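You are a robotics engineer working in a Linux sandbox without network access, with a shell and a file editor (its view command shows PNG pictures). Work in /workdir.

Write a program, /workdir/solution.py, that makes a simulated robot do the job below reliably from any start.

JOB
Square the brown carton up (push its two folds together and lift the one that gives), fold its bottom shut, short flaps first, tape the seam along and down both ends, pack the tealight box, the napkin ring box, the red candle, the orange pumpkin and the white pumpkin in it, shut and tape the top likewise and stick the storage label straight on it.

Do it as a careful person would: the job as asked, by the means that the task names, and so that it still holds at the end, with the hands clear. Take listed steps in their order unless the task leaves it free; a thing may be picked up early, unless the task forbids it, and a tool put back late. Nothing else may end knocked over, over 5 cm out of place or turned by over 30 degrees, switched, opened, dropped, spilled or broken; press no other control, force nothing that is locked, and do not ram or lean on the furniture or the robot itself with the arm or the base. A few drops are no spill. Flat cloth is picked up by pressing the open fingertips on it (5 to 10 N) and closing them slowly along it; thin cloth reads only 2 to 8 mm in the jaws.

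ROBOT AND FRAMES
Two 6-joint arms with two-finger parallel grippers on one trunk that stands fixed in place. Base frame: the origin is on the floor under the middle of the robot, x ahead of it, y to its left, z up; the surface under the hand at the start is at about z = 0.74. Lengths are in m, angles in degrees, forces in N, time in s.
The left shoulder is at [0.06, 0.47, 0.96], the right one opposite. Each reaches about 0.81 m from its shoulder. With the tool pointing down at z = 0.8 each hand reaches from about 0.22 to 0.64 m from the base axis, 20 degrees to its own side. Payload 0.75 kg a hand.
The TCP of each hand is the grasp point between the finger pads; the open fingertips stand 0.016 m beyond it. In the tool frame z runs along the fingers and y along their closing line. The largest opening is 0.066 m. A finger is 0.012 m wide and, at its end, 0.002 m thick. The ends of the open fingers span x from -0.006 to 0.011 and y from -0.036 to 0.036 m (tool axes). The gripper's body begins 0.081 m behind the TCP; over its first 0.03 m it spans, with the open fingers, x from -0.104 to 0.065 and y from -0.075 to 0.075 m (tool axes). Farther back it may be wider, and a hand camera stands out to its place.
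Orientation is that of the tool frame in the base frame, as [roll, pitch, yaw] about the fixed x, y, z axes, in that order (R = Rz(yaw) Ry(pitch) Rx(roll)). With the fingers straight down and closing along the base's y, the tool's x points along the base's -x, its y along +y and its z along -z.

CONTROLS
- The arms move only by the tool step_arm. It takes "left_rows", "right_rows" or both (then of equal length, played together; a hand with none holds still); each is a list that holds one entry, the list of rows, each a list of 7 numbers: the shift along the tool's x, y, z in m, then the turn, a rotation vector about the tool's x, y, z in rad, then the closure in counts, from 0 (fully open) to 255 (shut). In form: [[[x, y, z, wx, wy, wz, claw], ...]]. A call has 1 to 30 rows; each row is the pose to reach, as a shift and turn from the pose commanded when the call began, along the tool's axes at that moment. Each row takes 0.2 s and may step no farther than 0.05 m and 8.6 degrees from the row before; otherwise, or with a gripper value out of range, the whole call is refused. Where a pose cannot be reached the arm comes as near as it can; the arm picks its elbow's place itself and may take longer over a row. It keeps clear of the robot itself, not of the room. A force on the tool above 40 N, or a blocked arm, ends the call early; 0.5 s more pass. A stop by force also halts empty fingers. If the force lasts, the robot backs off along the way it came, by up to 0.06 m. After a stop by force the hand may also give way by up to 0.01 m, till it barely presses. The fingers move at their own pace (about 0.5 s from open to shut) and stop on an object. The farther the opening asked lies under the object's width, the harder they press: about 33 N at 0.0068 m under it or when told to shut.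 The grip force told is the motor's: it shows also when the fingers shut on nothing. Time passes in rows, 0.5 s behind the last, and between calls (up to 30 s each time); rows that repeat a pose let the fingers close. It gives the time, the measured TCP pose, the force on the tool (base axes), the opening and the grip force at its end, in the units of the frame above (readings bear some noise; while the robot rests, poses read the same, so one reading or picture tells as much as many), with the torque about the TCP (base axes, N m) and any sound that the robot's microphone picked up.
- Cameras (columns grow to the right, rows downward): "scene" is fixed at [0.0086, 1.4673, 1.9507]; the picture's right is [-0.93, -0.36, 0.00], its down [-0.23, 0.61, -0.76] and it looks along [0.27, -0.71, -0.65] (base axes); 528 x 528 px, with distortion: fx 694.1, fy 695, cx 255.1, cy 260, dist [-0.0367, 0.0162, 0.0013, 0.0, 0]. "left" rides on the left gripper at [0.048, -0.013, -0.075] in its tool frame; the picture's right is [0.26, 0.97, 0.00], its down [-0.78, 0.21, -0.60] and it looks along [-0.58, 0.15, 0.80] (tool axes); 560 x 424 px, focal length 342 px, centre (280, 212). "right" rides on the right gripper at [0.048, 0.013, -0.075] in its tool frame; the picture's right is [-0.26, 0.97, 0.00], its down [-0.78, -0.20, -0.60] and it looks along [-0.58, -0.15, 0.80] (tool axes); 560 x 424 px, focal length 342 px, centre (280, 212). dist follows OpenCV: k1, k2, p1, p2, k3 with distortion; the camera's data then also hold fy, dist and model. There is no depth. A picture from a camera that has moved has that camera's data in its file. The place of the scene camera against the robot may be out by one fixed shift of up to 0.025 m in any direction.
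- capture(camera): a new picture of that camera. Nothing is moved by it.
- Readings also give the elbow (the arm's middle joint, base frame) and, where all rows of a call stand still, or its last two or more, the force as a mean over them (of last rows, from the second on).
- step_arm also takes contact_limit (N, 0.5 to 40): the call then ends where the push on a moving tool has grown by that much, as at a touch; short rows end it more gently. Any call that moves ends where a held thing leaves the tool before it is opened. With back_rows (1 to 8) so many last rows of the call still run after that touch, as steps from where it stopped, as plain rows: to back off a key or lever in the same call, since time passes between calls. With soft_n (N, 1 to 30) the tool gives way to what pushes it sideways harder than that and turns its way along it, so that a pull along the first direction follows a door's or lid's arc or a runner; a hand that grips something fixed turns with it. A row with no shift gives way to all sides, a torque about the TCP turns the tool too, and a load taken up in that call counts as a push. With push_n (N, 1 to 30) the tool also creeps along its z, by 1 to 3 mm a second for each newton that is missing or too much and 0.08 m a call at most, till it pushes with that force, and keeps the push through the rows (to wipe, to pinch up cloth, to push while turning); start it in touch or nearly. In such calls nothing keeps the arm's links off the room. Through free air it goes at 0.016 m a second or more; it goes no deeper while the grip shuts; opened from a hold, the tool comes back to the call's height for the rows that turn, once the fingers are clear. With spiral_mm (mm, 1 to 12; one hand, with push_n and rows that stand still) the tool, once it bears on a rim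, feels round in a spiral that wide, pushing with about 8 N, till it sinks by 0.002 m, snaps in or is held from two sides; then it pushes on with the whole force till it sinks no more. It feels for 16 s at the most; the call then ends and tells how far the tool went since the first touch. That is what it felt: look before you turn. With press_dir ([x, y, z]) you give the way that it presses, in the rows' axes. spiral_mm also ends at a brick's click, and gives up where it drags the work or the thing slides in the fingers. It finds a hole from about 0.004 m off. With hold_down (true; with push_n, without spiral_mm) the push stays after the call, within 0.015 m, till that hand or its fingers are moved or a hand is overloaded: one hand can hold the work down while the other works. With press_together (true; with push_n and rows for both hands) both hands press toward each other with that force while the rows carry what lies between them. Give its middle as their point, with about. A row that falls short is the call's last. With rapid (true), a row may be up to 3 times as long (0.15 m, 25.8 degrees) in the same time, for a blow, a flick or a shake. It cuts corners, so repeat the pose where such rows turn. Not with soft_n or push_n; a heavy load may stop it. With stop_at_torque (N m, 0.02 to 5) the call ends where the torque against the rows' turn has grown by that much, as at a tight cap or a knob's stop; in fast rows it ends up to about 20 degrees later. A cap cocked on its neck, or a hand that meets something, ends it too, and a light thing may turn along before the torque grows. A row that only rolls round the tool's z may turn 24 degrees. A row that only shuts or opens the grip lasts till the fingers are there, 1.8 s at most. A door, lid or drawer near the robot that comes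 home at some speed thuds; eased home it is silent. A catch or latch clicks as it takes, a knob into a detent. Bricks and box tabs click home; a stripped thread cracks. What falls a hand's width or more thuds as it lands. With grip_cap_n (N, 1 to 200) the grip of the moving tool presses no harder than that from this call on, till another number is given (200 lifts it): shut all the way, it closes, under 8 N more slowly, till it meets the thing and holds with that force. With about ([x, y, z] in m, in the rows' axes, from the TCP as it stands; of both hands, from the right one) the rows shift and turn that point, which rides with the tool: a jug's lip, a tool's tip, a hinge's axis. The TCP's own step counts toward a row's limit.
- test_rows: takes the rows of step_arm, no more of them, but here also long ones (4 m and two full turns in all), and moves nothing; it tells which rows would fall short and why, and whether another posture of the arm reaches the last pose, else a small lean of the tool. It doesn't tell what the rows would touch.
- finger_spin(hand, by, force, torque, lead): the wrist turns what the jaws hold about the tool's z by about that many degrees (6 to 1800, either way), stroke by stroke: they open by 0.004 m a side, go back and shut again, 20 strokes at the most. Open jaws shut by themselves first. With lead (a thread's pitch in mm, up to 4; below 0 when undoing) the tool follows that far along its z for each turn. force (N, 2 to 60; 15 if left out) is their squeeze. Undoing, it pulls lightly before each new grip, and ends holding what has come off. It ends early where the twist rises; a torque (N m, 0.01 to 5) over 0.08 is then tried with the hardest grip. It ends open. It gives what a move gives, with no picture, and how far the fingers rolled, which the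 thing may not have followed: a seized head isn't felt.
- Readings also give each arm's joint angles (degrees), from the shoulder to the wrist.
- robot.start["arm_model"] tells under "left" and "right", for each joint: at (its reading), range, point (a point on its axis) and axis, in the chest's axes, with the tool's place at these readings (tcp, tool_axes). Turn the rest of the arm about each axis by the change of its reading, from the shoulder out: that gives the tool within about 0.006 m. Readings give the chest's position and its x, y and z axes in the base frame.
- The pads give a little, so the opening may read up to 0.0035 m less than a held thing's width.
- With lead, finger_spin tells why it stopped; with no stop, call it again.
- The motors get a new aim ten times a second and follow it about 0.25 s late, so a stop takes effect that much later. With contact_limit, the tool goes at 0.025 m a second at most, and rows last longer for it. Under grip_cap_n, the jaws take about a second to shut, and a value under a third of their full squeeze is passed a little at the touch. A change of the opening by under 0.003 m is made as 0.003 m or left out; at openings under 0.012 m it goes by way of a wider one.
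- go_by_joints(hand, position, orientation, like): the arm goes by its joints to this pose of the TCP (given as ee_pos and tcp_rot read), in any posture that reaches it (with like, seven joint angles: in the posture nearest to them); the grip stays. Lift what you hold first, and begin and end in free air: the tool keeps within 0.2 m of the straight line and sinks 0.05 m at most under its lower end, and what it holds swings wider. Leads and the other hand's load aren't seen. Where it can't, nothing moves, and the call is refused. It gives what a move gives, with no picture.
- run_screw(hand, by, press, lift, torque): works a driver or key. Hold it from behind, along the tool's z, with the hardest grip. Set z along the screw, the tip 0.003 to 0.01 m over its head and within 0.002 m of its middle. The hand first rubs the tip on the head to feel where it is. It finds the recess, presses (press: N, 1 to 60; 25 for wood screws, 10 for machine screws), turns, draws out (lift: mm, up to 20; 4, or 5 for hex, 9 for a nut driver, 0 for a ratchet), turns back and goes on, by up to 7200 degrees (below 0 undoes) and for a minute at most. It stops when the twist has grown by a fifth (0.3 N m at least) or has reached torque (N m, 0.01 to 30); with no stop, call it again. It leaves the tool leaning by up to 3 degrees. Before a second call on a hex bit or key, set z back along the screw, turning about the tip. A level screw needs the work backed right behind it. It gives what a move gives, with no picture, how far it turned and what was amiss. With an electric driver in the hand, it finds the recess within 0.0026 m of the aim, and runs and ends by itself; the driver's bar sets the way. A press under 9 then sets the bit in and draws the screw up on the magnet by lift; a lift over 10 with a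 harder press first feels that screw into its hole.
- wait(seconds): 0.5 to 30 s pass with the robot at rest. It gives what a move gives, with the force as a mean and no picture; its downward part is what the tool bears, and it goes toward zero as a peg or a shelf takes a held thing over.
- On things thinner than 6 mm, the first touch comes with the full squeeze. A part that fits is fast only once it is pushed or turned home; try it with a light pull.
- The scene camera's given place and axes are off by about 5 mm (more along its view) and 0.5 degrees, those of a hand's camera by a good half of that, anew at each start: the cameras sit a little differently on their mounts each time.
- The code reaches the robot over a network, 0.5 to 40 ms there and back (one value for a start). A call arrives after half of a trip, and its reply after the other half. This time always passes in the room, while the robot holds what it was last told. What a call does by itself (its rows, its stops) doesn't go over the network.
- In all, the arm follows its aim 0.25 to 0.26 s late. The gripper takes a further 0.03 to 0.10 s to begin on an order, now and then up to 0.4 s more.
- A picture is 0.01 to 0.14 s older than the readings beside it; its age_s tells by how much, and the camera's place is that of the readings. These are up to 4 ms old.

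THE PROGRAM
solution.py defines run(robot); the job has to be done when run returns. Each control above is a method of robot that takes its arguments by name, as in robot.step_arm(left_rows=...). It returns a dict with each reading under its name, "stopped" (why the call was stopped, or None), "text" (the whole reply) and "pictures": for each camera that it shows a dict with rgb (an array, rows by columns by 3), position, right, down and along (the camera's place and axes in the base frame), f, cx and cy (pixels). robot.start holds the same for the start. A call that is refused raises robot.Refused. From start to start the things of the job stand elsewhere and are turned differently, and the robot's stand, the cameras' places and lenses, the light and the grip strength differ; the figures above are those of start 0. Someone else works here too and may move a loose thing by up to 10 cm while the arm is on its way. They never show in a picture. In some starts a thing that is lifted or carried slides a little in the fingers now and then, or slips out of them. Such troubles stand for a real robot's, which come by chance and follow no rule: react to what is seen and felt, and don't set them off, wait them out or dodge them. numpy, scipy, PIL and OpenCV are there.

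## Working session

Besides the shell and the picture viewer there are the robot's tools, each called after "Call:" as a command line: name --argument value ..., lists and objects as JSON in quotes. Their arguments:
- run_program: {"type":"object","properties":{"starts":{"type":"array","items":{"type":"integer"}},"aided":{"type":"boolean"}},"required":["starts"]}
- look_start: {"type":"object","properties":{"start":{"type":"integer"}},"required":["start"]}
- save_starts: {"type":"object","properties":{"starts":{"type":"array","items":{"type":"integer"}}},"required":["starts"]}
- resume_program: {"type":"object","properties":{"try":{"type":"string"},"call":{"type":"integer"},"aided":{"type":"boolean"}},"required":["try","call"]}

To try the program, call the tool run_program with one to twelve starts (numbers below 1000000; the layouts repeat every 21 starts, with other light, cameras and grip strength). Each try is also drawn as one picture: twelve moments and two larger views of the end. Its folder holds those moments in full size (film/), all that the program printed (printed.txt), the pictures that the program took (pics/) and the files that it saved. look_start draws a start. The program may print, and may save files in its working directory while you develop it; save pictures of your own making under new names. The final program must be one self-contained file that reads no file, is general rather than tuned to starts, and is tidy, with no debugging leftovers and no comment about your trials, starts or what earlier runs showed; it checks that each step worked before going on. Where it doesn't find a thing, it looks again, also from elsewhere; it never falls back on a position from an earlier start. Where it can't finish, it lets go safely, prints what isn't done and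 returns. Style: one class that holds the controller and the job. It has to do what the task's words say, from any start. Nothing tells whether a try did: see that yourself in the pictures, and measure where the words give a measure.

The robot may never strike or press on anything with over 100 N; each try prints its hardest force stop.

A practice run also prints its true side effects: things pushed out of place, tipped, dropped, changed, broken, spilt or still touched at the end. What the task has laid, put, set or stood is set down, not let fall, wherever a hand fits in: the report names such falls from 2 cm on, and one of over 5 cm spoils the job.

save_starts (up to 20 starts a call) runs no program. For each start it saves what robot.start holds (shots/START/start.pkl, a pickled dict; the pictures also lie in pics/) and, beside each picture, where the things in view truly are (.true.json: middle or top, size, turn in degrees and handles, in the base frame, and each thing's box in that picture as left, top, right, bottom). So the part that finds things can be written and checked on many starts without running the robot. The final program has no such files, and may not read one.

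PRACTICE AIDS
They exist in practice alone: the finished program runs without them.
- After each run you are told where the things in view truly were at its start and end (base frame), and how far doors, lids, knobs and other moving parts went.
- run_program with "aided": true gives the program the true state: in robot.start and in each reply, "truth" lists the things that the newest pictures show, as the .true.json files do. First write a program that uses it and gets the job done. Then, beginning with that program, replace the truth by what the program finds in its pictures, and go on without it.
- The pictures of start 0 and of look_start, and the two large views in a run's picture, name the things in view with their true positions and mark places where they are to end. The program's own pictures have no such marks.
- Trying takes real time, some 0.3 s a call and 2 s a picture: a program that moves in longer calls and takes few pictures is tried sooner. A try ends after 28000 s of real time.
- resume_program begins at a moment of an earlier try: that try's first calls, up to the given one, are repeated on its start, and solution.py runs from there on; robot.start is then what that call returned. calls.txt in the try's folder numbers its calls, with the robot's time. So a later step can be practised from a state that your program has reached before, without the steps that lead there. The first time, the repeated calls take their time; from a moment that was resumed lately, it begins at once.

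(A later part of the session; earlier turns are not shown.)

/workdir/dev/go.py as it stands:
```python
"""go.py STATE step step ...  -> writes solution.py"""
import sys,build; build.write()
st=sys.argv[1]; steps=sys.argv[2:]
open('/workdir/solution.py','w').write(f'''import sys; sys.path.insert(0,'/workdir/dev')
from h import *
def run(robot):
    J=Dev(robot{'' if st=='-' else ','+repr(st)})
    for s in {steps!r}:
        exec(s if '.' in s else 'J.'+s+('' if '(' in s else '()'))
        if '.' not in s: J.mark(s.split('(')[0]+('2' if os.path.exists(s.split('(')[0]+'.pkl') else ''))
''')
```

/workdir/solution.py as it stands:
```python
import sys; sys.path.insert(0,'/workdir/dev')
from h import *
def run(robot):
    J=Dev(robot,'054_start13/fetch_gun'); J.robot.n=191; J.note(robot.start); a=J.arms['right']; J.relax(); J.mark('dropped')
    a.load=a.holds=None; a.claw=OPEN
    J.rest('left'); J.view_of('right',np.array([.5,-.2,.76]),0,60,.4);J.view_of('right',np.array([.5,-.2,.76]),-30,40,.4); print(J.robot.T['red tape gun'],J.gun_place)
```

View /tmp/a.png

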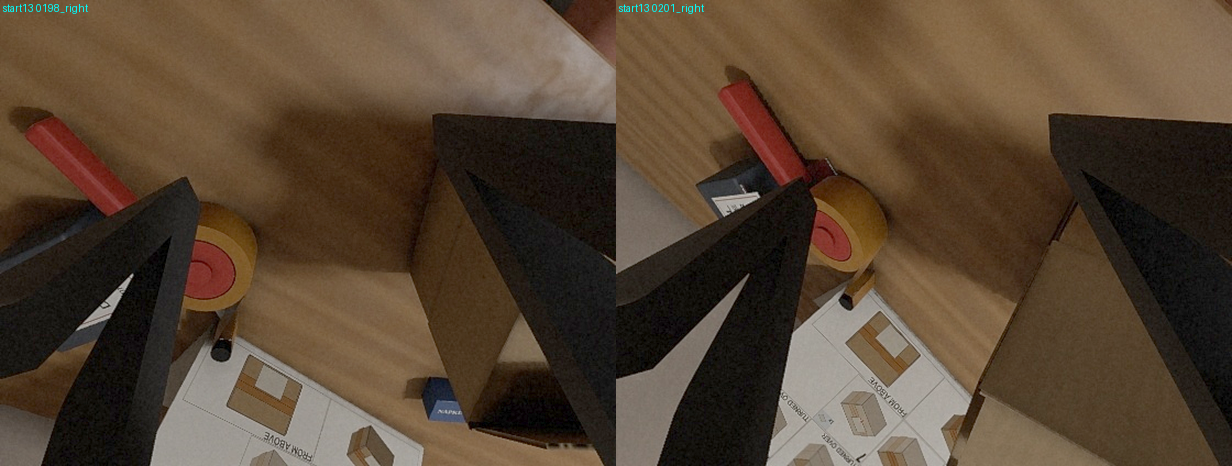

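```bash
cd /workdir
python3 dev/go.py 054_start13/fetch_gun "a=J.arms['right']; a.load=(.5,a.load[1])" tape_seam return_gun "J.view_of('left',apply(J.carton.frame,[0,.1,.04]),0,35,.3)"
```

```text
(no output)
```

Call:
resume_program --try "054_start13" --call 174 --aided true

```text
start 13: the program ran to its end; ended at 467 s after 115 calls; force stops 0; side effects: none; picture: runs/065_start13/film.png
truly, at the start (base frame, m): brown carton middle [0.391, 0.14, 0.742], turned -94.0 degrees; tealight box middle [0.391, 0.502, 0.758], turned -53.0 degrees; brown carton inside top [0.342, 0.143, 0.828], turned -94.0 degrees; napkin ring box middle [0.628, 0.128, 0.76], turned 115.0 degrees; red candle middle [0.603, 0.229, 0.761], turned -4.0 degrees; orange pumpkin middle [0.509, 0.358, 0.762], turned 2.0 degrees; white pumpkin middle [0.293, 0.501, 0.762], turned -118.0 degrees; storage label middle [0.649, -0.373, 0.815], turned -125.0 degrees; brown carton back wall middle [0.379, -0.03, 0.752], turned to 178.0 degrees (shut 90.0, open 0.0); brown carton back bottom flap middle [0.281, -0.023, 0.752], turned to 0.0 degrees (shut 90.0, open 0.0); brown carton back top flap middle [0.478, -0.037, 0.752], turned to 0.0 degrees (shut 90.0, open 0.0); brown carton front bottom flap middle [0.293, 0.147, 0.742], turned to 0.0 degrees (shut 90.0, open 0.0); brown carton left wall middle [0.394, 0.175, 0.749], turned to 2.0 degrees (shut 90.0, open 0.0); brown carton left bottom flap middle [0.299, 0.181, 0.749], turned to 0.0 degrees (shut 90.0, open 0.0); brown carton front top flap middle [0.49, 0.133, 0.742], turned to 0.0 degrees (shut 90.0, open 0.0); brown carton left top flap middle [0.488, 0.168, 0.749], turned to 0.0 degrees (shut 90.0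, open 0.0)
truly, at the end (base frame, m): brown carton middle [0.3, -0.065, 0.881], turned -59.0 degrees; tealight box middle [0.391, 0.502, 0.758], turned -53.0 degrees; brown carton inside top [0.375, -0.021, 0.931], turned -59.0 degrees; napkin ring box middle [0.628, 0.128, 0.76], turned 115.0 degrees; red candle middle [0.603, 0.229, 0.761], turned -4.0 degrees; orange pumpkin middle [0.509, 0.358, 0.762], turned 2.0 degrees; white pumpkin middle [0.293, 0.501, 0.762], turned -118.0 degrees; storage label middle [0.649, -0.373, 0.815], turned -125.0 degrees; red tape gun middle [0.404, -0.349, 0.769], turned 28.0 degrees; brown carton left wall middle [0.315, 0.081, 0.881], turned to 87.7 degrees (shut 90.0, open 0.0); brown carton left bottom flap middle [0.335, 0.043, 0.933], turned to 90.0 degrees (shut 90.0, open 0.0); brown carton front bottom flap middle [0.337, -0.043, 0.937], turned to 90.2 degrees (shut 90.0, open 0.0); brown carton left top flap middle [0.315, 0.081, 0.787], turned to -0.0 degrees (shut 90.0, open 0.0); brown carton back bottom flap middle [0.416, -0.005, 0.937], turned to 90.3 degrees (shut 90.0, open 0.0); label feeder middle [0.67, -0.388, 0.777], turned -125.0 degrees; brown carton front top flap middle [0.301, -0.065, 0.783], turned to 1.3 degrees (shut 90.0, open 0.0)
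truly, parts that move: brown carton back wall turns from 90 (shut) to 0 (open) degrees: 178 at the start, 92.3 to 178 on the way, 92.3 at the end; brown carton back bottom flap turns from 90 (shut) to 0 (open) degrees: 0 at the start, 0 to 90.3 on the way, 90.3 at the end; brown carton back top flap turns from 90 (shut) to 0 (open) degrees: 0 at the start, 0 to 0.6 on the way, 0.6 at the end; brown carton front bottom flap turns from 90 (shut) to 0 (open) degrees: 0 at the start, 0 to 90.3 on the way, 90.2 at the end; brown carton left wall turns from 90 (shut) to 0 (open) degrees: 2 at the start, 2 to 87.7 on the way, 87.7 at the end; brown carton left bottom flap turns from 90 (shut) to 0 (open) degrees: 0 at the start, 0 to 90 on the way, 90 at the end; brown carton front top flap turns from 90 (shut) to 0 (open) degrees: 0 at the start, 0 to 1.9 on the way, 1.3 at the end; brown carton left top flap turns from 90 (shut) to 0 (open) degrees: 0 at the start, 0 to 0 on the way, -0 at the end
1.8 F11 q2 -1.8 rip
[220 361s] 4.8 [  -3 -132   36] true [  -3 -136   28] sw [2 2] w21.8 F11 q2 -1.7 
[227 367s] 4.8 [  -2 -132   49] true [  -2 -137   39] sw [1 3] w22.0 F11 q2 -1.9 rip
[231 372s] 5 [  -2 -129   65] true [  -2 -133   58] sw [1 1] w21.8 F7 q2 -0.2 rip
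[236 379s] learn [   2 -115   73] true [   0 -120   67] sw [1 1] w21.8 F8 q2 -0.0 riprip
[237 380s] 0.0 [  -5 -115   68] true [  -4 -116   67] sw [ 2 -1] w21.8 F2 q2 -0.7 riprip
[238 381s] 0.0 [  -1 -100   69] true [  -2 -103   68] sw [1 0] w21.8 F9 q2 0.4 
[239 382s] 0.3 [ -2 -81  69] true [ -4 -83  68] sw [1 0] w21.8 F7 q2 0.4 rip
[240 384s] 0.3 [ -2 -63  69] true [ -4 -67  67] sw [1 0] w21.8 F7 q2 0.4 rip
[241 385s] 0.3 [ -1 -43  69] true [ -3 -47  67] sw [1 0] w21.8 F8 q2 0.3 rip
[242 386s] 0.2 [  0 -28  69] true [ -2 -29  68] sw [ 1 -1] w21.8 F6 q2 0.2 rip
[243 388s] 0.2 [-1 -9 69] true [ -4 -12  68] sw [1 0] w21.8 F7 q2 0.3 rip
[243 388s] plan left bear (0.06, 0.05, 45, 50) 20
[249 395s] hold bbf=90.3 fbf=90.3 lbf=90.0 lw=87.7 rbf=90.0 C(300 -65 881 y-60 t90) |l e-1,-2,1 F0.9,-1.1,16 w30.1 |r e0,2,-1 F3.2,3.3,0 w21.8
[250 396s] 0.0 [-1  9 69] true [-4  5 67] sw [0 0] w21.8 F7 q2 0.4 rip
[251 397s] 0.0 [ 0 24 68] true [-2 19 67] sw [1 0] w21.8 F7 q2 0.3 
[252 399s] 0.0 [-1 42 68] true [-4 39 67] sw [1 0] w21.8 F7 q2 0.4 rip
[253 400s] 0.0 [ 1 56 69] true [-2 54 68] sw [1 0] w21.8 F7 q2 0.2 rip
[254 401s] 0.2 [-1 76 68] true [-4 72 67] sw [0 0] w21.8 F6 q2 0.2 rip
[255 402s] 0.1 [-1 92 68] true [-3 89 67] sw [1 0] w21.8 F6 q2 0.4 rip
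[256 404s] 0.0 [  1 108  68] true [ -2 107  68] sw [ 1 -1] w21.8 F6 q2 0.1 rip
[260 408s] 7 [  0 116  68] true [ -4 113  67] sw [0 0] w21.8 F5 q2 0.1 
[264 414s] 5 [  3 129  67] true [  0 125  65] sw [0 0] w21.8 F6 q2 -2.4 
[268 419s] 0.0 [  5 123  54] true [  3 132  35] sw [ 0 -7] w23.2 F5 q2 -0.9 rip
[269 420s] 0.0 [  5 121  41] true [  2 133  20] sw [ 0 -8] w23.4 F6 q2 -1.0 
[270 421s] 0.0 [  5 121  30] true [ -1 133   9] sw [-1 -8] w23.4 F6 q2 -1.1 rip
[271 422s] 0.0 [  5 121  20] true [ -1 133  -2] sw [-1 -9] w23.6 F4 q2 -1.0 
[271 422s] laid [1 0 1 0 1 1 0 1 1 1 1 1 1 0 1 1 1 1 1 1 0 1 0]
[272] !! step_arm None ['heard: snap']
[272 425s]  [  6 118  18] true [  6 138   1] sw [ 0 -9] w23.8 F8 q2 -1.2 snap
[273 426s]  [  0 178  25] true [ -5 200   9] sw [  0 -10] w23.9 F7 q2 -1.4 snap
[277 439s]  [-146  -27  209] true [-133   -9  201] sw [-1 -8] w23.6 F9 q2 -2.1 snap
[278 440s] MARK tape_seam
[278 440s] plan right lay (25, 0) 14
[286 464s] MARK return_gun
```

```bash
cd /workdir && wc -l src/*.py dev/*.py && cat src/00_head.py src/10_ctrl.py
```

```text
   239 src/00_head.py
   390 src/10_ctrl.py
   110 src/15_plan.py
   111 src/20_calib.py
   195 src/30_see.py
    56 src/35_things.py
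   300 src/40_carton.py
   181 src/50_tape.py
    12 src/90_job.py
    81 dev/ba0.py
    45 dev/ba1.py
     6 dev/build.py
    67 dev/design_survey.py
    35 dev/dry.py
     7 dev/ed.py
    15 dev/geo.py
    11 dev/go.py
    93 dev/h.py
  1594 dev/job.py
    36 dev/kin.py
    27 dev/layouts.py
    15 dev/mont.py
    10 dev/off.py
    56 dev/sim.py
     8 dev/sim_stubs.py
     6 dev/t_spot.py
    36 dev/views.py
    33 dev/x_long.py
    34 dev/x_stand.py
  3809 total
"""Erect, tape, pack, close and label a carton with two arms."""
import itertools
import re
from types import SimpleNamespace

import cv2
import numpy as np
from scipy import ndimage, optimize
from scipy.spatial.transform import Rotation

HANDS = ("left", "right")
SIDE = {"left": -1.0, "right": 1.0}
OTHER = {"left": "right", "right": "left"}
TABLE = 0.74
X, Y, Z = np.eye(3)

# The arms: links, joint ranges and how their soft servos trail a command.
SHOULDER = {"left": np.array([0.06, 0.47, 0.96]), "right": np.array([0.06, -0.47, 0.96])}
UPPER_ARM = np.array([0.0595, 0.0, 0.3])
FOREARM = 0.3
WRIST_TO_TCP = 0.1997
TIP = 0.016
JOINT_RANGE = np.radians([[-175, 175], [-104, 70], [2, 178], [-175, 175], [-105, 126], [-175, 175]])
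STIFFNESS = np.array([43.0, 265.0, 227.0, 78.0, 37.0, 10.4])
SAG_PER_NM = np.radians([0.0, 0.149, 0.156, 0.65, 0.3, 2.8])
FRICTION = np.radians([0.1, 0.116, 0.42, 0.12, 0.19, 0.2])
FRICTION_PER_NM = np.radians([0.0, 0.093, 0.0, 0.0, 0.0, 0.0])
MOST_LAG = 0.047
MOST_LIFT = 11.2
ROW_TIME = 0.2
OPEN, SHUT = 0, 255

# The hand behind its fingers, as blocks in the tool frame: rail, two cameras and wrist.
HAND_BLOCKS = [((-0.02, -0.077, -0.095), (0.02, 0.077, -0.07)), ((0.02, -0.03, -0.1), (0.065, 0.03, -0.07)),
               ((-0.115, -0.03, -0.135), (-0.02, 0.03, -0.088)), ((-0.04, -0.04, -0.23), (0.04, 0.04, -0.095))]

# The carton: from its middle to the long and short walls and to their creases; its flaps and card.
HALF = (0.087, 0.122)
CREASE = (0.056, 0.052)
FLAP = 0.0855
CARD = 0.004

# The folds of the flat carton, from the middle of its lower long wall, and the spots of the hands that bear on them.
FOLD = {"left": 0.12, "right": -0.29}
FOLD_TIP = {"left": np.array([-0.005, 0.0, TIP]), "right": np.array([0.002, -0.012, TIP])}
FOLD_JAWS = {"left": 0.066, "right": 0.024}
FINGER_BACK = np.array([0.002, 0.015, TIP - 0.03])

# The farthest places, about the standing carton's foot, to which the work takes the wrists.
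FAR_WRISTS = [("left", (0, 0.03, 0.3)), ("right", (0, -0.35, 0.2)), ("right", (-0.21, 0.17, 0.38))]

# Shares of a model's edges that are found in the pictures when it fits well, and at the least.
GOOD_FIT, FAIR_FIT = 0.4, 0.35

# Joint angles (degrees) at which a hand rests, and from which it looks over the table.
REST = (10, -15, 105, 0, 90, 10)
SURVEY = [(20, 5, 95, 0, 95, 20), (0, 15, 100, 65, 75, 20), (25, 30, 50, 50, 70, 105), (45, 10, 65, 10, 85, 140),
          (45, 10, 90, -25, 115, -35), (30, 25, 60, -35, 100, -55), (50, 15, 80, -55, 55, -100),
          (35, -10, 120, -50, 75, -80), (35, -15, 105, 5, 105, -10)]


class Unfinished(Exception):
    """A step of the job could not be done."""


def closure(width):
    """The gripper's counts for an opening."""
    return 255 * (1 - width / 0.066)


def unit(v):
    v = np.asarray(v, float)
    return v / np.linalg.norm(v, axis=-1, keepdims=True)


def turn(axis, degrees):
    """Rotation matrix about an axis."""
    return cv2.Rodrigues(np.asarray(axis, float) * np.radians(degrees))[0]


def pose(position=(0, 0, 0), rotation=None):
    out = np.eye(4)
    out[:3, 3] = position
    if rotation is not None:
        out[:3, :3] = rotation
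    return out


def inverse(frame):
    return pose(-frame[:3, :3].T @ frame[:3, 3], frame[:3, :3].T)


def apply(frame, points):
    return np.asarray(points, float) @ frame[:3, :3].T + frame[:3, 3]


def rotvec(rotation):
    return Rotation.from_matrix(rotation).as_rotvec()


def blend(a, b, share):
    """The pose a share of the way from a to b."""
    swing = cv2.Rodrigues(rotvec(a[:3, :3].T @ b[:3, :3]) * share)[0]
    return pose(a[:3, 3] + share * (b[:3, 3] - a[:3, 3]), a[:3, :3] @ swing)


def gap(a, b):
    """Distance (m) and angle (degrees) between two poses."""
    return (np.linalg.norm(a[:3, 3] - b[:3, 3]),
            np.degrees(np.linalg.norm(rotvec(a[:3, :3].T @ b[:3, :3]))))


def aim(along, jaws):
    """Tool rotation with the fingers along one direction and closing as nearly as can be along another."""
    z = unit(along)
    x = unit(np.cross(jaws, z))
    return np.column_stack([x, np.cross(z, x), z])


def at_tip(point, rotation, tip=TIP * Z):
    """Tool pose that puts the middle between the fingertips, or another spot of the tool, at a point."""
    return pose(np.asarray(point, float) - rotation @ tip, rotation)


def arm_chain(hand, q):
    """Points and axes of the six joints, and the tool's pose."""
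    s, deg = SIDE[hand], np.degrees(q)
    r1 = turn(Z, s * deg[0])
    r2 = r1 @ turn(Y, deg[1])
    r3 = r2 @ turn(Y, deg[2])
    r4 = r3 @ turn(Z, s * deg[3])
    r5 = r4 @ turn(Y, deg[4])
    shoulder = SHOULDER[hand]
    elbow = shoulder + r2 @ UPPER_ARM
    wrist = elbow + FOREARM * r3[:, 2]
    points = np.array([shoulder, shoulder, elbow, wrist, wrist, wrist])
    axes = np.array([s * Z, r1[:, 1], r1[:, 1], s * r3[:, 2], r4[:, 1], s * r5[:, 2]])
    return points, axes, pose(wrist + WRIST_TO_TCP * r5[:, 2], r5 @ turn(Z, s * deg[5]))


def arm_postures(hand, tool):
    """The two sets of joint angles that give a tool pose, and how far inside its reach the wrist is."""
    s = SIDE[hand]
    w = tool[:3, 3] - WRIST_TO_TCP * tool[:3, 2] - SHOULDER[hand]
    upper, crook = np.linalg.norm(UPPER_ARM), np.arctan2(UPPER_ARM[0], UPPER_ARM[2])
    bend = np.arccos(np.clip((w @ w - upper ** 2 - FOREARM ** 2) / (2 * upper * FOREARM), -1, 1))
    q1 = np.arctan2(w[1], w[0])
    q2 = (np.arctan2(np.hypot(w[0], w[1]), w[2]) - crook
          - np.arctan2(FOREARM * np.sin(bend), upper + FOREARM * np.cos(bend)))
    q3 = bend + crook
    rest = (turn(Z, np.degrees(q1)) @ turn(Y, np.degrees(q2 + q3))).T @ tool[:3, :3]
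    postures = []
    for flip in (1, -1):
        q4 = np.arctan2(flip * rest[1, 2], flip * rest[0, 2])
        q5 = flip * np.arccos(np.clip(rest[2, 2], -1, 1))
        roll = (turn(Z, np.degrees(q4)) @ turn(Y, np.degrees(q5))).T @ rest
        postures.append(np.array([s * q1, q2, q3, s * q4, q5, s * np.arctan2(roll[1, 0], roll[0, 0])]))
    return postures, upper + FOREARM - np.linalg.norm(w)


def nearest_posture(hand, tool, near):
    postures, spare = arm_postures(hand, tool)
    return min(postures, key=lambda q: np.abs(q - near).sum()), spare


def in_range(q, margin=0.0):
    return bool((q > JOINT_RANGE[:, 0] + margin).all() and (q < JOINT_RANGE[:, 1] - margin).all())


def stages(route, pace):
    """Postures in even steps along a route of postures, without its first."""
    steps = []
    for start, end in zip(route, route[1:]):
        change = np.abs(end - start)
        count = max(change.sum() / 0.33, change @ [0.6, 0.6, 0.4, 0.15, 0.2, 0.0] / 0.08) / pace
        steps += list(np.linspace(start, end, int(count) + 2)[1:])
    return steps


def levers(hand, q, point):
    """How a point of the tool moves with each joint."""
    points, axes, tool = arm_chain(hand, q)
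    return np.cross(axes, apply(tool, point) - points)


def weight_torques(hand, q, load=None):
    """Torque of the links' weight, and of a load (mass, place in the tool frame), at each joint."""
    points, axes, tool = arm_chain(hand, q)
    masses = [(0.79, points[1] + 0.69 * (points[2] - points[1]), 2),
              (0.73, points[2] + 0.625 * (points[3] - points[2]), 3),
              (0.75, apply(tool, [-0.008, 0.0, -0.105]), 6)]
    if load is not None:
        masses.append((load[0], apply(tool, load[1]), 6))
    torques = np.zeros(6)
    for mass, place, joints in masses:
        lever = place - points[:joints]
        torques[:joints] += 9.81 * mass * (axes[:joints, 1] * lever[:, 0] - axes[:joints, 0] * lever[:, 1])
    return torques


def camera_mount(hand):
    """Nominal pose of a hand's camera in its tool frame."""
    s = SIDE[hand]
    return pose([0.048, 0.0136 * s, -0.0748], aim([-0.5768, -0.1525 * s, 0.8025], [-0.7757, -0.2057 * s, -0.5966]))


def small_motion(shift, swing):
    return pose(shift, cv2.Rodrigues(np.asarray(swing, float))[0])


def robust_step(misses, x, width):
    """One step of a fit of values x, each expected within about one of zero, that discounts misses beyond a width."""
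    miss = misses(x)
    slope = np.column_stack([(misses(x + 1e-3 * e) - miss) / 1e-3 for e in np.eye(len(x))])
    weight = 0.5 / (1 + (miss / width) ** 2) ** 2 / width ** 2
    doubt = np.linalg.inv(slope.T @ (slope * weight[:, None]) + np.eye(len(x)))
    return x - doubt @ (slope.T @ (weight * miss) + x), doubt


def project(view, points):
    """Pixels at which points show in a view, and their depths."""
    local = apply(inverse(view.frame), points)
    depth = local[..., 2]
    flat = local[..., :2] / np.maximum(depth, 1e-3)[..., None]
    return flat * view.f + view.centre, depth


def sight(view, pixels):
    """Unit rays through pixels, in the camera's axes."""
    flat = (np.asarray(pixels, float) - view.centre) / view.f
    return unit(np.concatenate([flat, np.ones_like(flat[..., :1])], axis=-1))


def on_level(view, pixels, height):
    """Where the rays through pixels meet a level plane."""
    rays = sight(view, pixels) @ view.frame[:3, :3].T
    return view.frame[:3, 3] + rays * ((height - view.frame[2, 3]) / rays[..., 2:])


def block_points(low, high, step=0.008):
    """Points all over the faces of an upright block."""
    grid = np.stack(np.meshgrid(*[np.linspace(a, b, int(np.ceil((b - a) / step)) + 1) for a, b in zip(low, high)]), -1)
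    grid = grid.reshape(-1, 3)
    return grid[(np.isclose(grid, low) | np.isclose(grid, high)).any(1)]


def block(frame, low, high):
    """A solid: the frame at its middle and its half sizes."""
    low, high = np.asarray(low, float), np.asarray(high, float)
    return frame @ pose((low + high) / 2), (high - low) / 2


def clearance(points, solids, enough=0.05):
    """Least distance from points to solids, up to what is enough; below zero where a point lies inside one.

    A solid with only two half sizes is an upright cylinder.
    """
    least = enough
    low, high = points.min(0), points.max(0)
    for frame, half in solids:
        if np.linalg.norm(np.clip(frame[:3, 3], low, high) - frame[:3, 3]) > np.linalg.norm(half) + max(least, 0):
            continue
        local = (points - frame[:3, 3]) @ frame[:3, :3]
        if len(half) == 2:
            local = np.column_stack([np.hypot(local[:, 0], local[:, 1]), local[:, 2]])
        beyond = np.abs(local) - half
        beyond = beyond[(beyond < least).all(1)]
        if len(beyond):
            least = min(least, (np.linalg.norm(np.maximum(beyond, 0), axis=1) + np.minimum(beyond.max(1), 0)).min())
    return least


def finger_points(width):
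    """Points on the two tapering fingers, in the tool frame."""
    back, across, outer, side = np.reshape(np.meshgrid(np.arange(0, 0.088, 0.007), (-1, 0, 1), (0, 1), (-1, 1)), (4, -1))
    wide, thick = np.interp(back, [0, 0.056], [0.006, 0.027]), np.interp(back, [0, 0.056], [0.003, 0.025])
    return np.column_stack([0.002 + across * wide, side * (width / 2 + outer * thick), TIP - back])


HAND_POINTS = np.vstack([block_points(low, high, 0.016) for low, high in HAND_BLOCKS])


def carton_at(frame, skew=0.0, upper=(0, 0, 0, 0), lower=(0, 0, 0, 0)):
    """A state of the carton: y runs along its seam, z toward its upper flaps, and sides count from +x round z."""
    return SimpleNamespace(frame=frame, skew=skew, upper=np.array(upper, float), lower=np.array(lower, float))


def lying_carton(floor, opening):
    """The carton lying on a long wall, whose middle is floor, and opened by so many degrees."""
    middle = CARD * Z + turn(X, 90 - opening) @ Z * (HALF[0] - CARD / 2)
    return carton_at(floor @ pose(middle, turn(Y, -90)), opening - 90)


def wall_frame(carton, side):
    """Frame in the middle of a wall, with x out of it."""
    inner = turn(Z, 90 * side + carton.skew * (1 - side % 2)) @ X * (HALF[side % 2] - CARD / 2)
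    return carton.frame @ pose(inner, turn(Z, 90 * side + carton.skew * (side % 2))) @ pose(X * CARD / 2)


def flap_frame(carton, side, angle, end=1):
    """Frame on a flap's crease, with z along the flap and x out of its outer face."""
    return wall_frame(carton, side) @ pose(rotation=turn(X, 90 - 90 * end)) @ pose(CREASE[side % 2] * Z, turn(Y, -angle))


def carton_solids(carton):
    """The four walls, four upper and four lower flaps."""
    sizes = [np.array([CARD / 2, HALF[1 - side % 2] - CARD / 2, CREASE[side % 2]]) for side in range(4)]
    solids = [(wall_frame(carton, side), size) for side, size in enumerate(sizes)]
    for end, angles in ((1, carton.upper), (-1, carton.lower)):
        solids += [(flap_frame(carton, side, angle, end) @ pose(Z * FLAP / 2), np.array([CARD / 2, sizes[side][1] - 0.002, FLAP / 2]))
                   for side, angle in enumerate(angles)]
    return solids


def hidden(eye, points, solids):
    """Which points are hidden from an eye by solids."""
    out = np.zeros(len(points), bool)
    for frame, half in solids:
        start, way = apply(inverse(frame), eye), (points - eye) @ frame[:3, :3] + 1e-12
        shares = np.sort([(half - 0.0003 - start) / way, (0.0003 - half - start) / way], axis=0)
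        out |= np.maximum(shares[0].max(1), 0) < np.minimum(shares[1].min(1), 1)
    return out


def along_lines(vertices, lines, step):
    """Spots at even steps along lines between vertices: the line of each, and its share of the way."""
    counts = np.round(np.linalg.norm(vertices[lines[:, 0]] - vertices[lines[:, 1]], axis=1) / step).astype(int)
    return np.repeat(lines, counts, axis=0), np.concatenate([(np.arange(count) + 0.5) / count for count in counts])[:, None]


def corners(low, high):
    return np.array(list(itertools.product(*zip(low, high))))


def lathe(profile, middle=(0, 0)):
    """Points on a round body, given by radii and heights."""
    return np.array([(middle[0] + radius * np.cos(a), middle[1] + radius * np.sin(a), height)
                     for radius, height in profile for a in np.arange(24) * np.pi / 12])


BLOCK_EDGES = np.array([(k, k | bit) for k in range(8) for bit in (1, 2, 4) if not k & bit])

# Colours against the table's, in logs: red over green, blue over green, and green from darkest to lightest.
COLOURS = {"wood": [(0.02, -0.04, -1.2, 0.4), (-0.07, 0.1, -1.2, 0.5), (0.1, -0.13, -1.2, -0.1), (0.18, -0.13, -1.5, -0.4),
                    (-0.15, 0.17, 0.0, 0.5), (-0.12, 0.27, 0.1, 0.6)],
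           "other": [(0.2, 0.2, -1.0, 0.1), (-0.28, 0.43, -3.0, -0.4), (-0.05, 0.28, -3.0, -1.0)],
< truncated lines 378-386 >
...0.019)])
SHAPES = {"tealight box": [(("green",), corners((-0.041, -0.021, -0.018), (0.041, 0.021, 0.018)))],
          "napkin ring box": [(("blue",), corners((-0.045, -0.0225, -0.02), (0.045, 0.0225, 0.02)))],
          "red candle": [(("red",), lathe([(0.024, -0.019), (0.024, 0.019)]))],
          "orange pumpkin": [(("orange",), PUMPKIN)],
          "white pumpkin": [(("white",), PUMPKIN)],
          LABEL: [(("white",), corners((-0.057, -0.038, 0), (0.057, 0.038, 0)))],
          GUN: [(("red",), corners((-0.047, -0.0105, -0.014), (0.081, 0.0105, 0.014))),
                (("red",), lathe([(0.037, 0.024)], (0.137, 0.027))),
                (("red", "orange"), lathe([(0.0535, -0.024), (0.0535, 0.024)], (0.137, 0.027)))]}
REST_HEIGHT = {"tealight box": 0.018, "napkin ring box": 0.02, "red candle": 0.019, "orange pumpkin": 0.019,
               "white pumpkin": 0.019, LABEL: 0.075, GUN: 0.029}
ITEMS = ("tealight box", "napkin ring box", "red candle", "orange pumpkin", "white pumpkin")
SEARCH = 50
ROUND = ("red candle", "orange pumpkin", "white pumpkin")
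ROLLER, ROLLER_RADIUS = np.array([0.243, -0.032, 0.0]), 0.012
GUN_GRIP = pose([0.0595, 0, 0.009], aim(-Z, -Y))
GUN_ROLLS = list(itertools.product((55, 40, 25), (0, 3, 5, 7, 9, 11)))

# How well a thing's colours have to match its shape, at the least.
LEAST_MATCH = {GUN: 0.9, LABEL: 0.15, "white pumpkin": 0.25}


def thing_solids(name, frame):
    """Solids round a loose thing."""
    solids = []
    for _, points in SHAPES[name]:
        middle, half = block(frame, points.min(0), points.max(0))
        solids.append((middle, half if len(points) == 8 else half[1:]))
    if name == GUN:
        solids[1] = block(frame, [0.17, -0.03, -0.028], [0.225, 0.02, 0.025])
        solids.append((frame @ pose([0.236, -0.026, 0]), np.array([0.021, 0.028])))
    return solids


class CartonPacker:
    """Drives the two arms through the job."""

    def __init__(self, robot):
        self.robot = robot
        self.dice = np.random.default_rng(0)
        self.things = {}
        self.fixtures = [block(np.eye(4), [-0.3, -0.62, 0], [0.15, 0.62, 0.85])]
        self.heard = ""
        self.carton = None
        self.gun_place = None
        self.table_edge = 0.2
        self.arms = {}
        for hand in HANDS:
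            q = np.radians(np.delete(robot.start[f"{hand}_joint angles"], 2))
            self.arms[hand] = SimpleNamespace(
                read=q, goal=q, asked=q, sent=None, lean=np.zeros(6), trim=np.zeros(6), claw=OPEN, load=None,
                push=np.zeros(3), point=TIP * Z, holds=None, grip=None, wood=None,
                offsets=np.zeros(6), base=np.eye(4), mount=camera_mount(hand), width=0.066, force=np.zeros(3))
        self.note(robot.start)

    # ---------------------------------------------------------------- the controller

    def note(self, reply):
        """Take over the readings of a reply."""
        self.reply = reply
        self.heard += " ".join(line for line in reply["text"].splitlines() if line.startswith("heard"))
        for hand, arm in self.arms.items():
            rotation = Rotation.from_euler("xyz", reply[f"{hand}_tcp_rot"], degrees=True).as_matrix()
            told = np.radians(np.delete(reply[f"{hand}_joint angles"], 2))
            fine = nearest_posture(hand, pose(reply[f"{hand}_ee_pos"], rotation), told)[0]
            arm.read = fine if np.abs(fine - told).max() < 0.004 else told
            arm.width = reply[f"{hand}_width"]
            arm.force = np.array(reply[f"{hand}_force"])
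        return reply

    def tool_at(self, hand, q):
        """True pose of the tool at these joint readings."""
        arm = self.arms[hand]
        return arm.base @ arm_chain(hand, q + arm.offsets)[2]

    def tool(self, hand):
        return self.tool_at(hand, self.arms[hand].read)

    def goal(self, hand):
        return self.tool_at(hand, self.arms[hand].goal)

    def postures(self, hand, tool, margin=0.03):
        """Joint readings at which the tool truly has a pose."""
        arm = self.arms[hand]
        postures, spare = arm_postures(hand, inverse(arm.base) @ tool)
        return [q - arm.offsets for q in postures if spare > margin / 5 and in_range(q - arm.offsets, margin)]

    def posture(self, hand, tool, near, margin=0.01):
        """Joint readings, close to given ones, at which the tool has a pose.

        The tool may lean a little aside: where the wrist is nearly straight, so that the forearm need not spin round,
        and where the shoulder cannot raise the arm.
        """
        arm = self.arms[hand]
        wanted, last = inverse(arm.base) @ tool, near + arm.offsets
        q, spare = nearest_posture(hand, wanted, last)
        free = np.ones(6)
        play = np.arcsin(min(1, np.interp(abs(q[4]), [0.2, 0.42], [0.15, 0]) / (abs(q[4]) + 1e-6)))
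        if play:
            q, free[3] = q + np.clip((last - q)[3], -play, play) * np.array([0, 0, 0, 1, 0, -1]), 0
        if q[1] < last[1] and self.stalls(hand, near):
            q[1], free[1] = last[1], 0
        for _ in range(0 if free.all() else 5):
            _, axes, now = arm_chain(hand, q)
            miss = np.r_[apply(wanted, arm.point) - apply(now, arm.point), 0.01 * rotvec(wanted[:3, :3] @ now[:3, :3].T)]
            q += np.linalg.lstsq(np.hstack([levers(hand, q, arm.point), 0.01 * axes]).T * free, miss, rcond=None)[0]
        if spare < margin / 5 or not in_range(q - arm.offsets, margin):
            raise Unfinished(f"the {hand} hand cannot reach {np.round(tool[:3, 3], 3)}")
        return q - arm.offsets

    def stalls(self, hand, q):
        """Whether an arm and its load are stretched too far out for the shoulder to raise them."""
        return self.arms[hand].load is not None and weight_torques(hand, q, self.arms[hand].load)[1] > MOST_LIFT

    def command(self, hand, q):
        """The pose to ask for so that the soft joints, with their sag and friction, arrive at q."""
        arm = self.arms[hand]
        arm.lean = np.clip(arm.lean + (q - arm.goal) / np.radians(0.08), -1, 1)
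        arm.goal = q
        torques = weight_torques(hand, q, arm.load)
        lead = (FRICTION + FRICTION_PER_NM * np.abs(torques)) * arm.lean - SAG_PER_NM * torques
        strain = levers(hand, q, arm.point) @ arm.push / STIFFNESS
        lead += strain / max(1, np.linalg.norm(strain @ levers(hand, q, TIP * Z)) / MOST_LAG)
        arm.asked = q + lead + arm.trim
        return arm_chain(hand, arm.asked)[2]

    def jump(self, hand, q):
        """Go to a posture by an absolute command, which also pins down what the robot was last told."""
        arm = self.arms[hand]
        asked = self.command(hand, q)
        self.note(self.robot.go_by_joints(
            hand=hand, position=asked[:3, 3].tolist(), like=np.degrees(np.insert(q, 2, 0)).tolist(),
            orientation=Rotation.from_matrix(asked[:3, :3]).as_euler("xyz", degrees=True).tolist()))
        arm.sent = asked

    def play(self, tracks, pushes=None, jolts=2, **options):
        """Run joint tracks (hand -> postures, one a row) together.

        pushes gives the forces that hands are to exert by the last row, and from then on.
        jolts is how often the move is taken up again after a stop by force at a hand that pushes on purpose.
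        """
        count = max(len(track) for track in tracks.values())
        ramps = {hand: np.linspace(arm.push, (pushes or {}).get(hand, arm.push), count + 1)[1:] for hand, arm in self.arms.items()}
        steps = {hand: np.pad(tracks.get(hand, [arm.goal]), ((0, count), (0, 0)), "edge")[:count] for hand, arm in self.arms.items()}
        for first in range(0, count, 30):
            rows = {f"{hand}_rows": [self.rows(hand, steps[hand][first:first + 30], ramps[hand][first:])] for hand in tracks}
            reply = self.note(self.robot.step_arm(**rows, rapid=True, **options))
            if reply["stopped"] or "out of reach" in reply["text"]:
                self.relax()
                jolt = re.search(r"row (\d+) \((left|right) hand\): the force", reply["stopped"] or "")
                if not (jolts and jolt and ramps[jolt[2]].any()):
                    raise Unfinished(f"a move fell short: {reply['stopped'] or 'out of reach'}")
                row = first + int(jolt[1]) - 1
                self.play({hand: np.linspace(arm.goal, steps[hand][row], 5) for hand, arm in self.arms.items()},
                          {hand: ramps[hand][row] * (0.8 if hand == jolt[2] else 1) for hand in HANDS}, jolts - 1)
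                return self.play({hand: steps[hand][row:] for hand in tracks}, pushes, jolts - 1, **options)

    def rows(self, hand, track, pushes):
        """The rows that lead a hand along a track while it exerts these forces."""
        arm, rows = self.arms[hand], []
        origin = inverse(arm.sent)
        for q, arm.push in zip(track, pushes):
            arm.sent = self.command(hand, q)
            step = origin @ arm.sent
            rows.append([*step[:3, 3].tolist(), *rotvec(step[:3, :3]).tolist(), arm.claw])
        return rows

    def relax(self):
        """Let both hands stay where they are, without pushing."""
        for hand, arm in self.arms.items():
            arm.goal, arm.lean, arm.push = arm.read, np.zeros(6), np.zeros(3)
            self.jump(hand, arm.read)

    def track(self, starts, paths, speed, spin, margin=0.01):
        """Joint tracks that lead the tools from postures along straight lines through poses, in step with each other."""
        last = {hand: self.tool_at(hand, q) for hand, q in starts.items()}
        tracks = {hand: [q] for hand, q in starts.items()}
        for k in range(max(len(path) for path in paths.values())):
            ends = {hand: path[min(k, len(path) - 1)] for hand, path in paths.items()}
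            time = max(np.max(np.divide(gap(last[hand], end), (speed, spin))) for hand, end in ends.items())
            done, shares = 0, list(np.linspace(1, 0, int(time / ROW_TIME - 1e-6) + 1, endpoint=False))
            while shares:
                row = {hand: self.posture(hand, blend(last[hand], end, shares[-1]), tracks[hand][-1], margin)
                       for hand, end in ends.items()}
                if all(np.abs(q - tracks[hand][-1]).max() < 0.28 for hand, q in row.items()):
                    done = shares.pop()
                    for hand, q in row.items():
                        tracks[hand].append(q)
                elif shares[-1] - done > 1e-4:
                    shares.append((shares[-1] + done) / 2)
                else:
                    raise Unfinished("a wrist cannot follow its way")
            last = ends
        return {hand: track[1:] for hand, track in tracks.items()}

    def move(self, speed=0.15, spin=50, exact=False, pushes=None, **paths):
        """Move hands through true tool poses, as in move(left=pose, right=[pose, pose])."""
        paths = {hand: [path] if isinstance(path, np.ndarray) else list(path) for hand, path in paths.items()}
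        self.play(self.track({hand: self.arms[hand].goal for hand in paths}, paths, speed, spin), pushes)
        if exact:
            self.settle(*paths)

    def swing(self, **routes):
        """Move hands through free air by turning their joints evenly from posture to posture."""
        tracks = {}
        for hand, route in routes.items():
            arm = self.arms[hand]
            arm.trim, arm.push = np.zeros(6), np.zeros(3)
            tracks[hand] = stages([arm.goal, *route], 0.5 if arm.holds else 1.0)
        self.play(tracks)

    def settle(self, *hands, tolerance=0.0015):
        """In free air, trim the command till the tools are where they are meant to be."""
        for _ in range(3):
            off = [hand for hand in hands
                   if gap(self.tool(hand), self.goal(hand))[0] > tolerance and not self.stalls(hand, self.arms[hand].goal)]
            if not off:
                return
            for hand in off:
                arm = self.arms[hand]
                error = arm.goal - arm.read
                arm.trim = arm.trim + np.clip(error, -0.03, 0.03) * np.where(error * arm.lean > 0, 0.9, 0.3)
                arm.lean = np.clip(arm.lean + error / np.radians(0.15), -1, 1)
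            self.play({hand: [self.arms[hand].goal] for hand in off})

    def claw(self, rows=3, cap=None, **closures):
        """Set grippers, as in claw(left=SHUT)."""
        for hand, closure in closures.items():
            self.arms[hand].claw = float(closure)
        options = {} if cap is None else {"grip_cap_n": cap}
        self.play({hand: [self.arms[hand].goal] * rows for hand in closures}, **options)

    def press(self, rows=3, **forces):
        """Change the forces that hands exert where they are, as in press(left=-5 * Z)."""
        self.play({hand: [self.arms[hand].goal] * rows for hand in forces}, forces)

    def feel(self, way, most, *hands):
        """Move hands along a way in small steps, till each is held back by what it touches."""
        for _ in range(int(most / 0.003)):
            self.move(**{hand: self.shifted(hand, 0.003 * way) for hand in hands})
            hands = [hand for hand in hands if (self.goal(hand) - self.tool(hand))[:3, 3] @ way < 0.0035]
            if not hands:
                return
        raise Unfinished(f"the {hands[0]} hand touches nothing")

    def felt(self, hand):
        """Force on a hand's working point, from how far its joints are pushed off their command."""
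        arm = self.arms[hand]
        torques = weight_torques(hand, arm.read, arm.load)
        doubt = FRICTION + FRICTION_PER_NM * np.abs(torques)
        off = (arm.read - arm.asked - SAG_PER_NM * torques) / doubt
        give = levers(hand, arm.read, arm.point) / (STIFFNESS * doubt)[:, None]
        return np.linalg.solve(give.T @ give + np.eye(3) / 15 ** 2, give.T @ off)

    def arm_solids(self, hand, q=None):
        """Blocks round an arm, its hand and what it holds."""
        arm = self.arms[hand]
        joints, _, tool = arm_chain(hand, (arm.read if q is None else q) + arm.offsets)
        links = [block(pose(a, aim(b - a, np.cross(Z, joints[3] - joints[0]))), [-0.035, -0.035, -0.03], [0.035, 0.035, 0.32])
                 for a, b in (joints[1:3], joints[2:4])]
        fingers = [block(tool, [0.002 - wide, -arm.width / 2 - wide, TIP - far], [0.002 + wide, arm.width / 2 + wide, TIP - near])
                   for near, far, wide in ((0, 0.02, 0.01), (0.02, 0.04, 0.018), (0.04, 0.086, 0.026))]
        return links + fingers + [block(tool, *ends) for ends in HAND_BLOCKS] + (
            thing_solids(arm.holds, tool @ arm.grip) if arm.holds else [])

    def shifted(self, hand, shift):
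        return pose(shift) @ self.goal(hand)

    def pause(self, seconds):
        self.note(self.robot.wait(seconds=seconds))

    def tip(self, hand):
        """Where a hand's working point is."""
        return apply(self.tool(hand), self.arms[hand].point)
```

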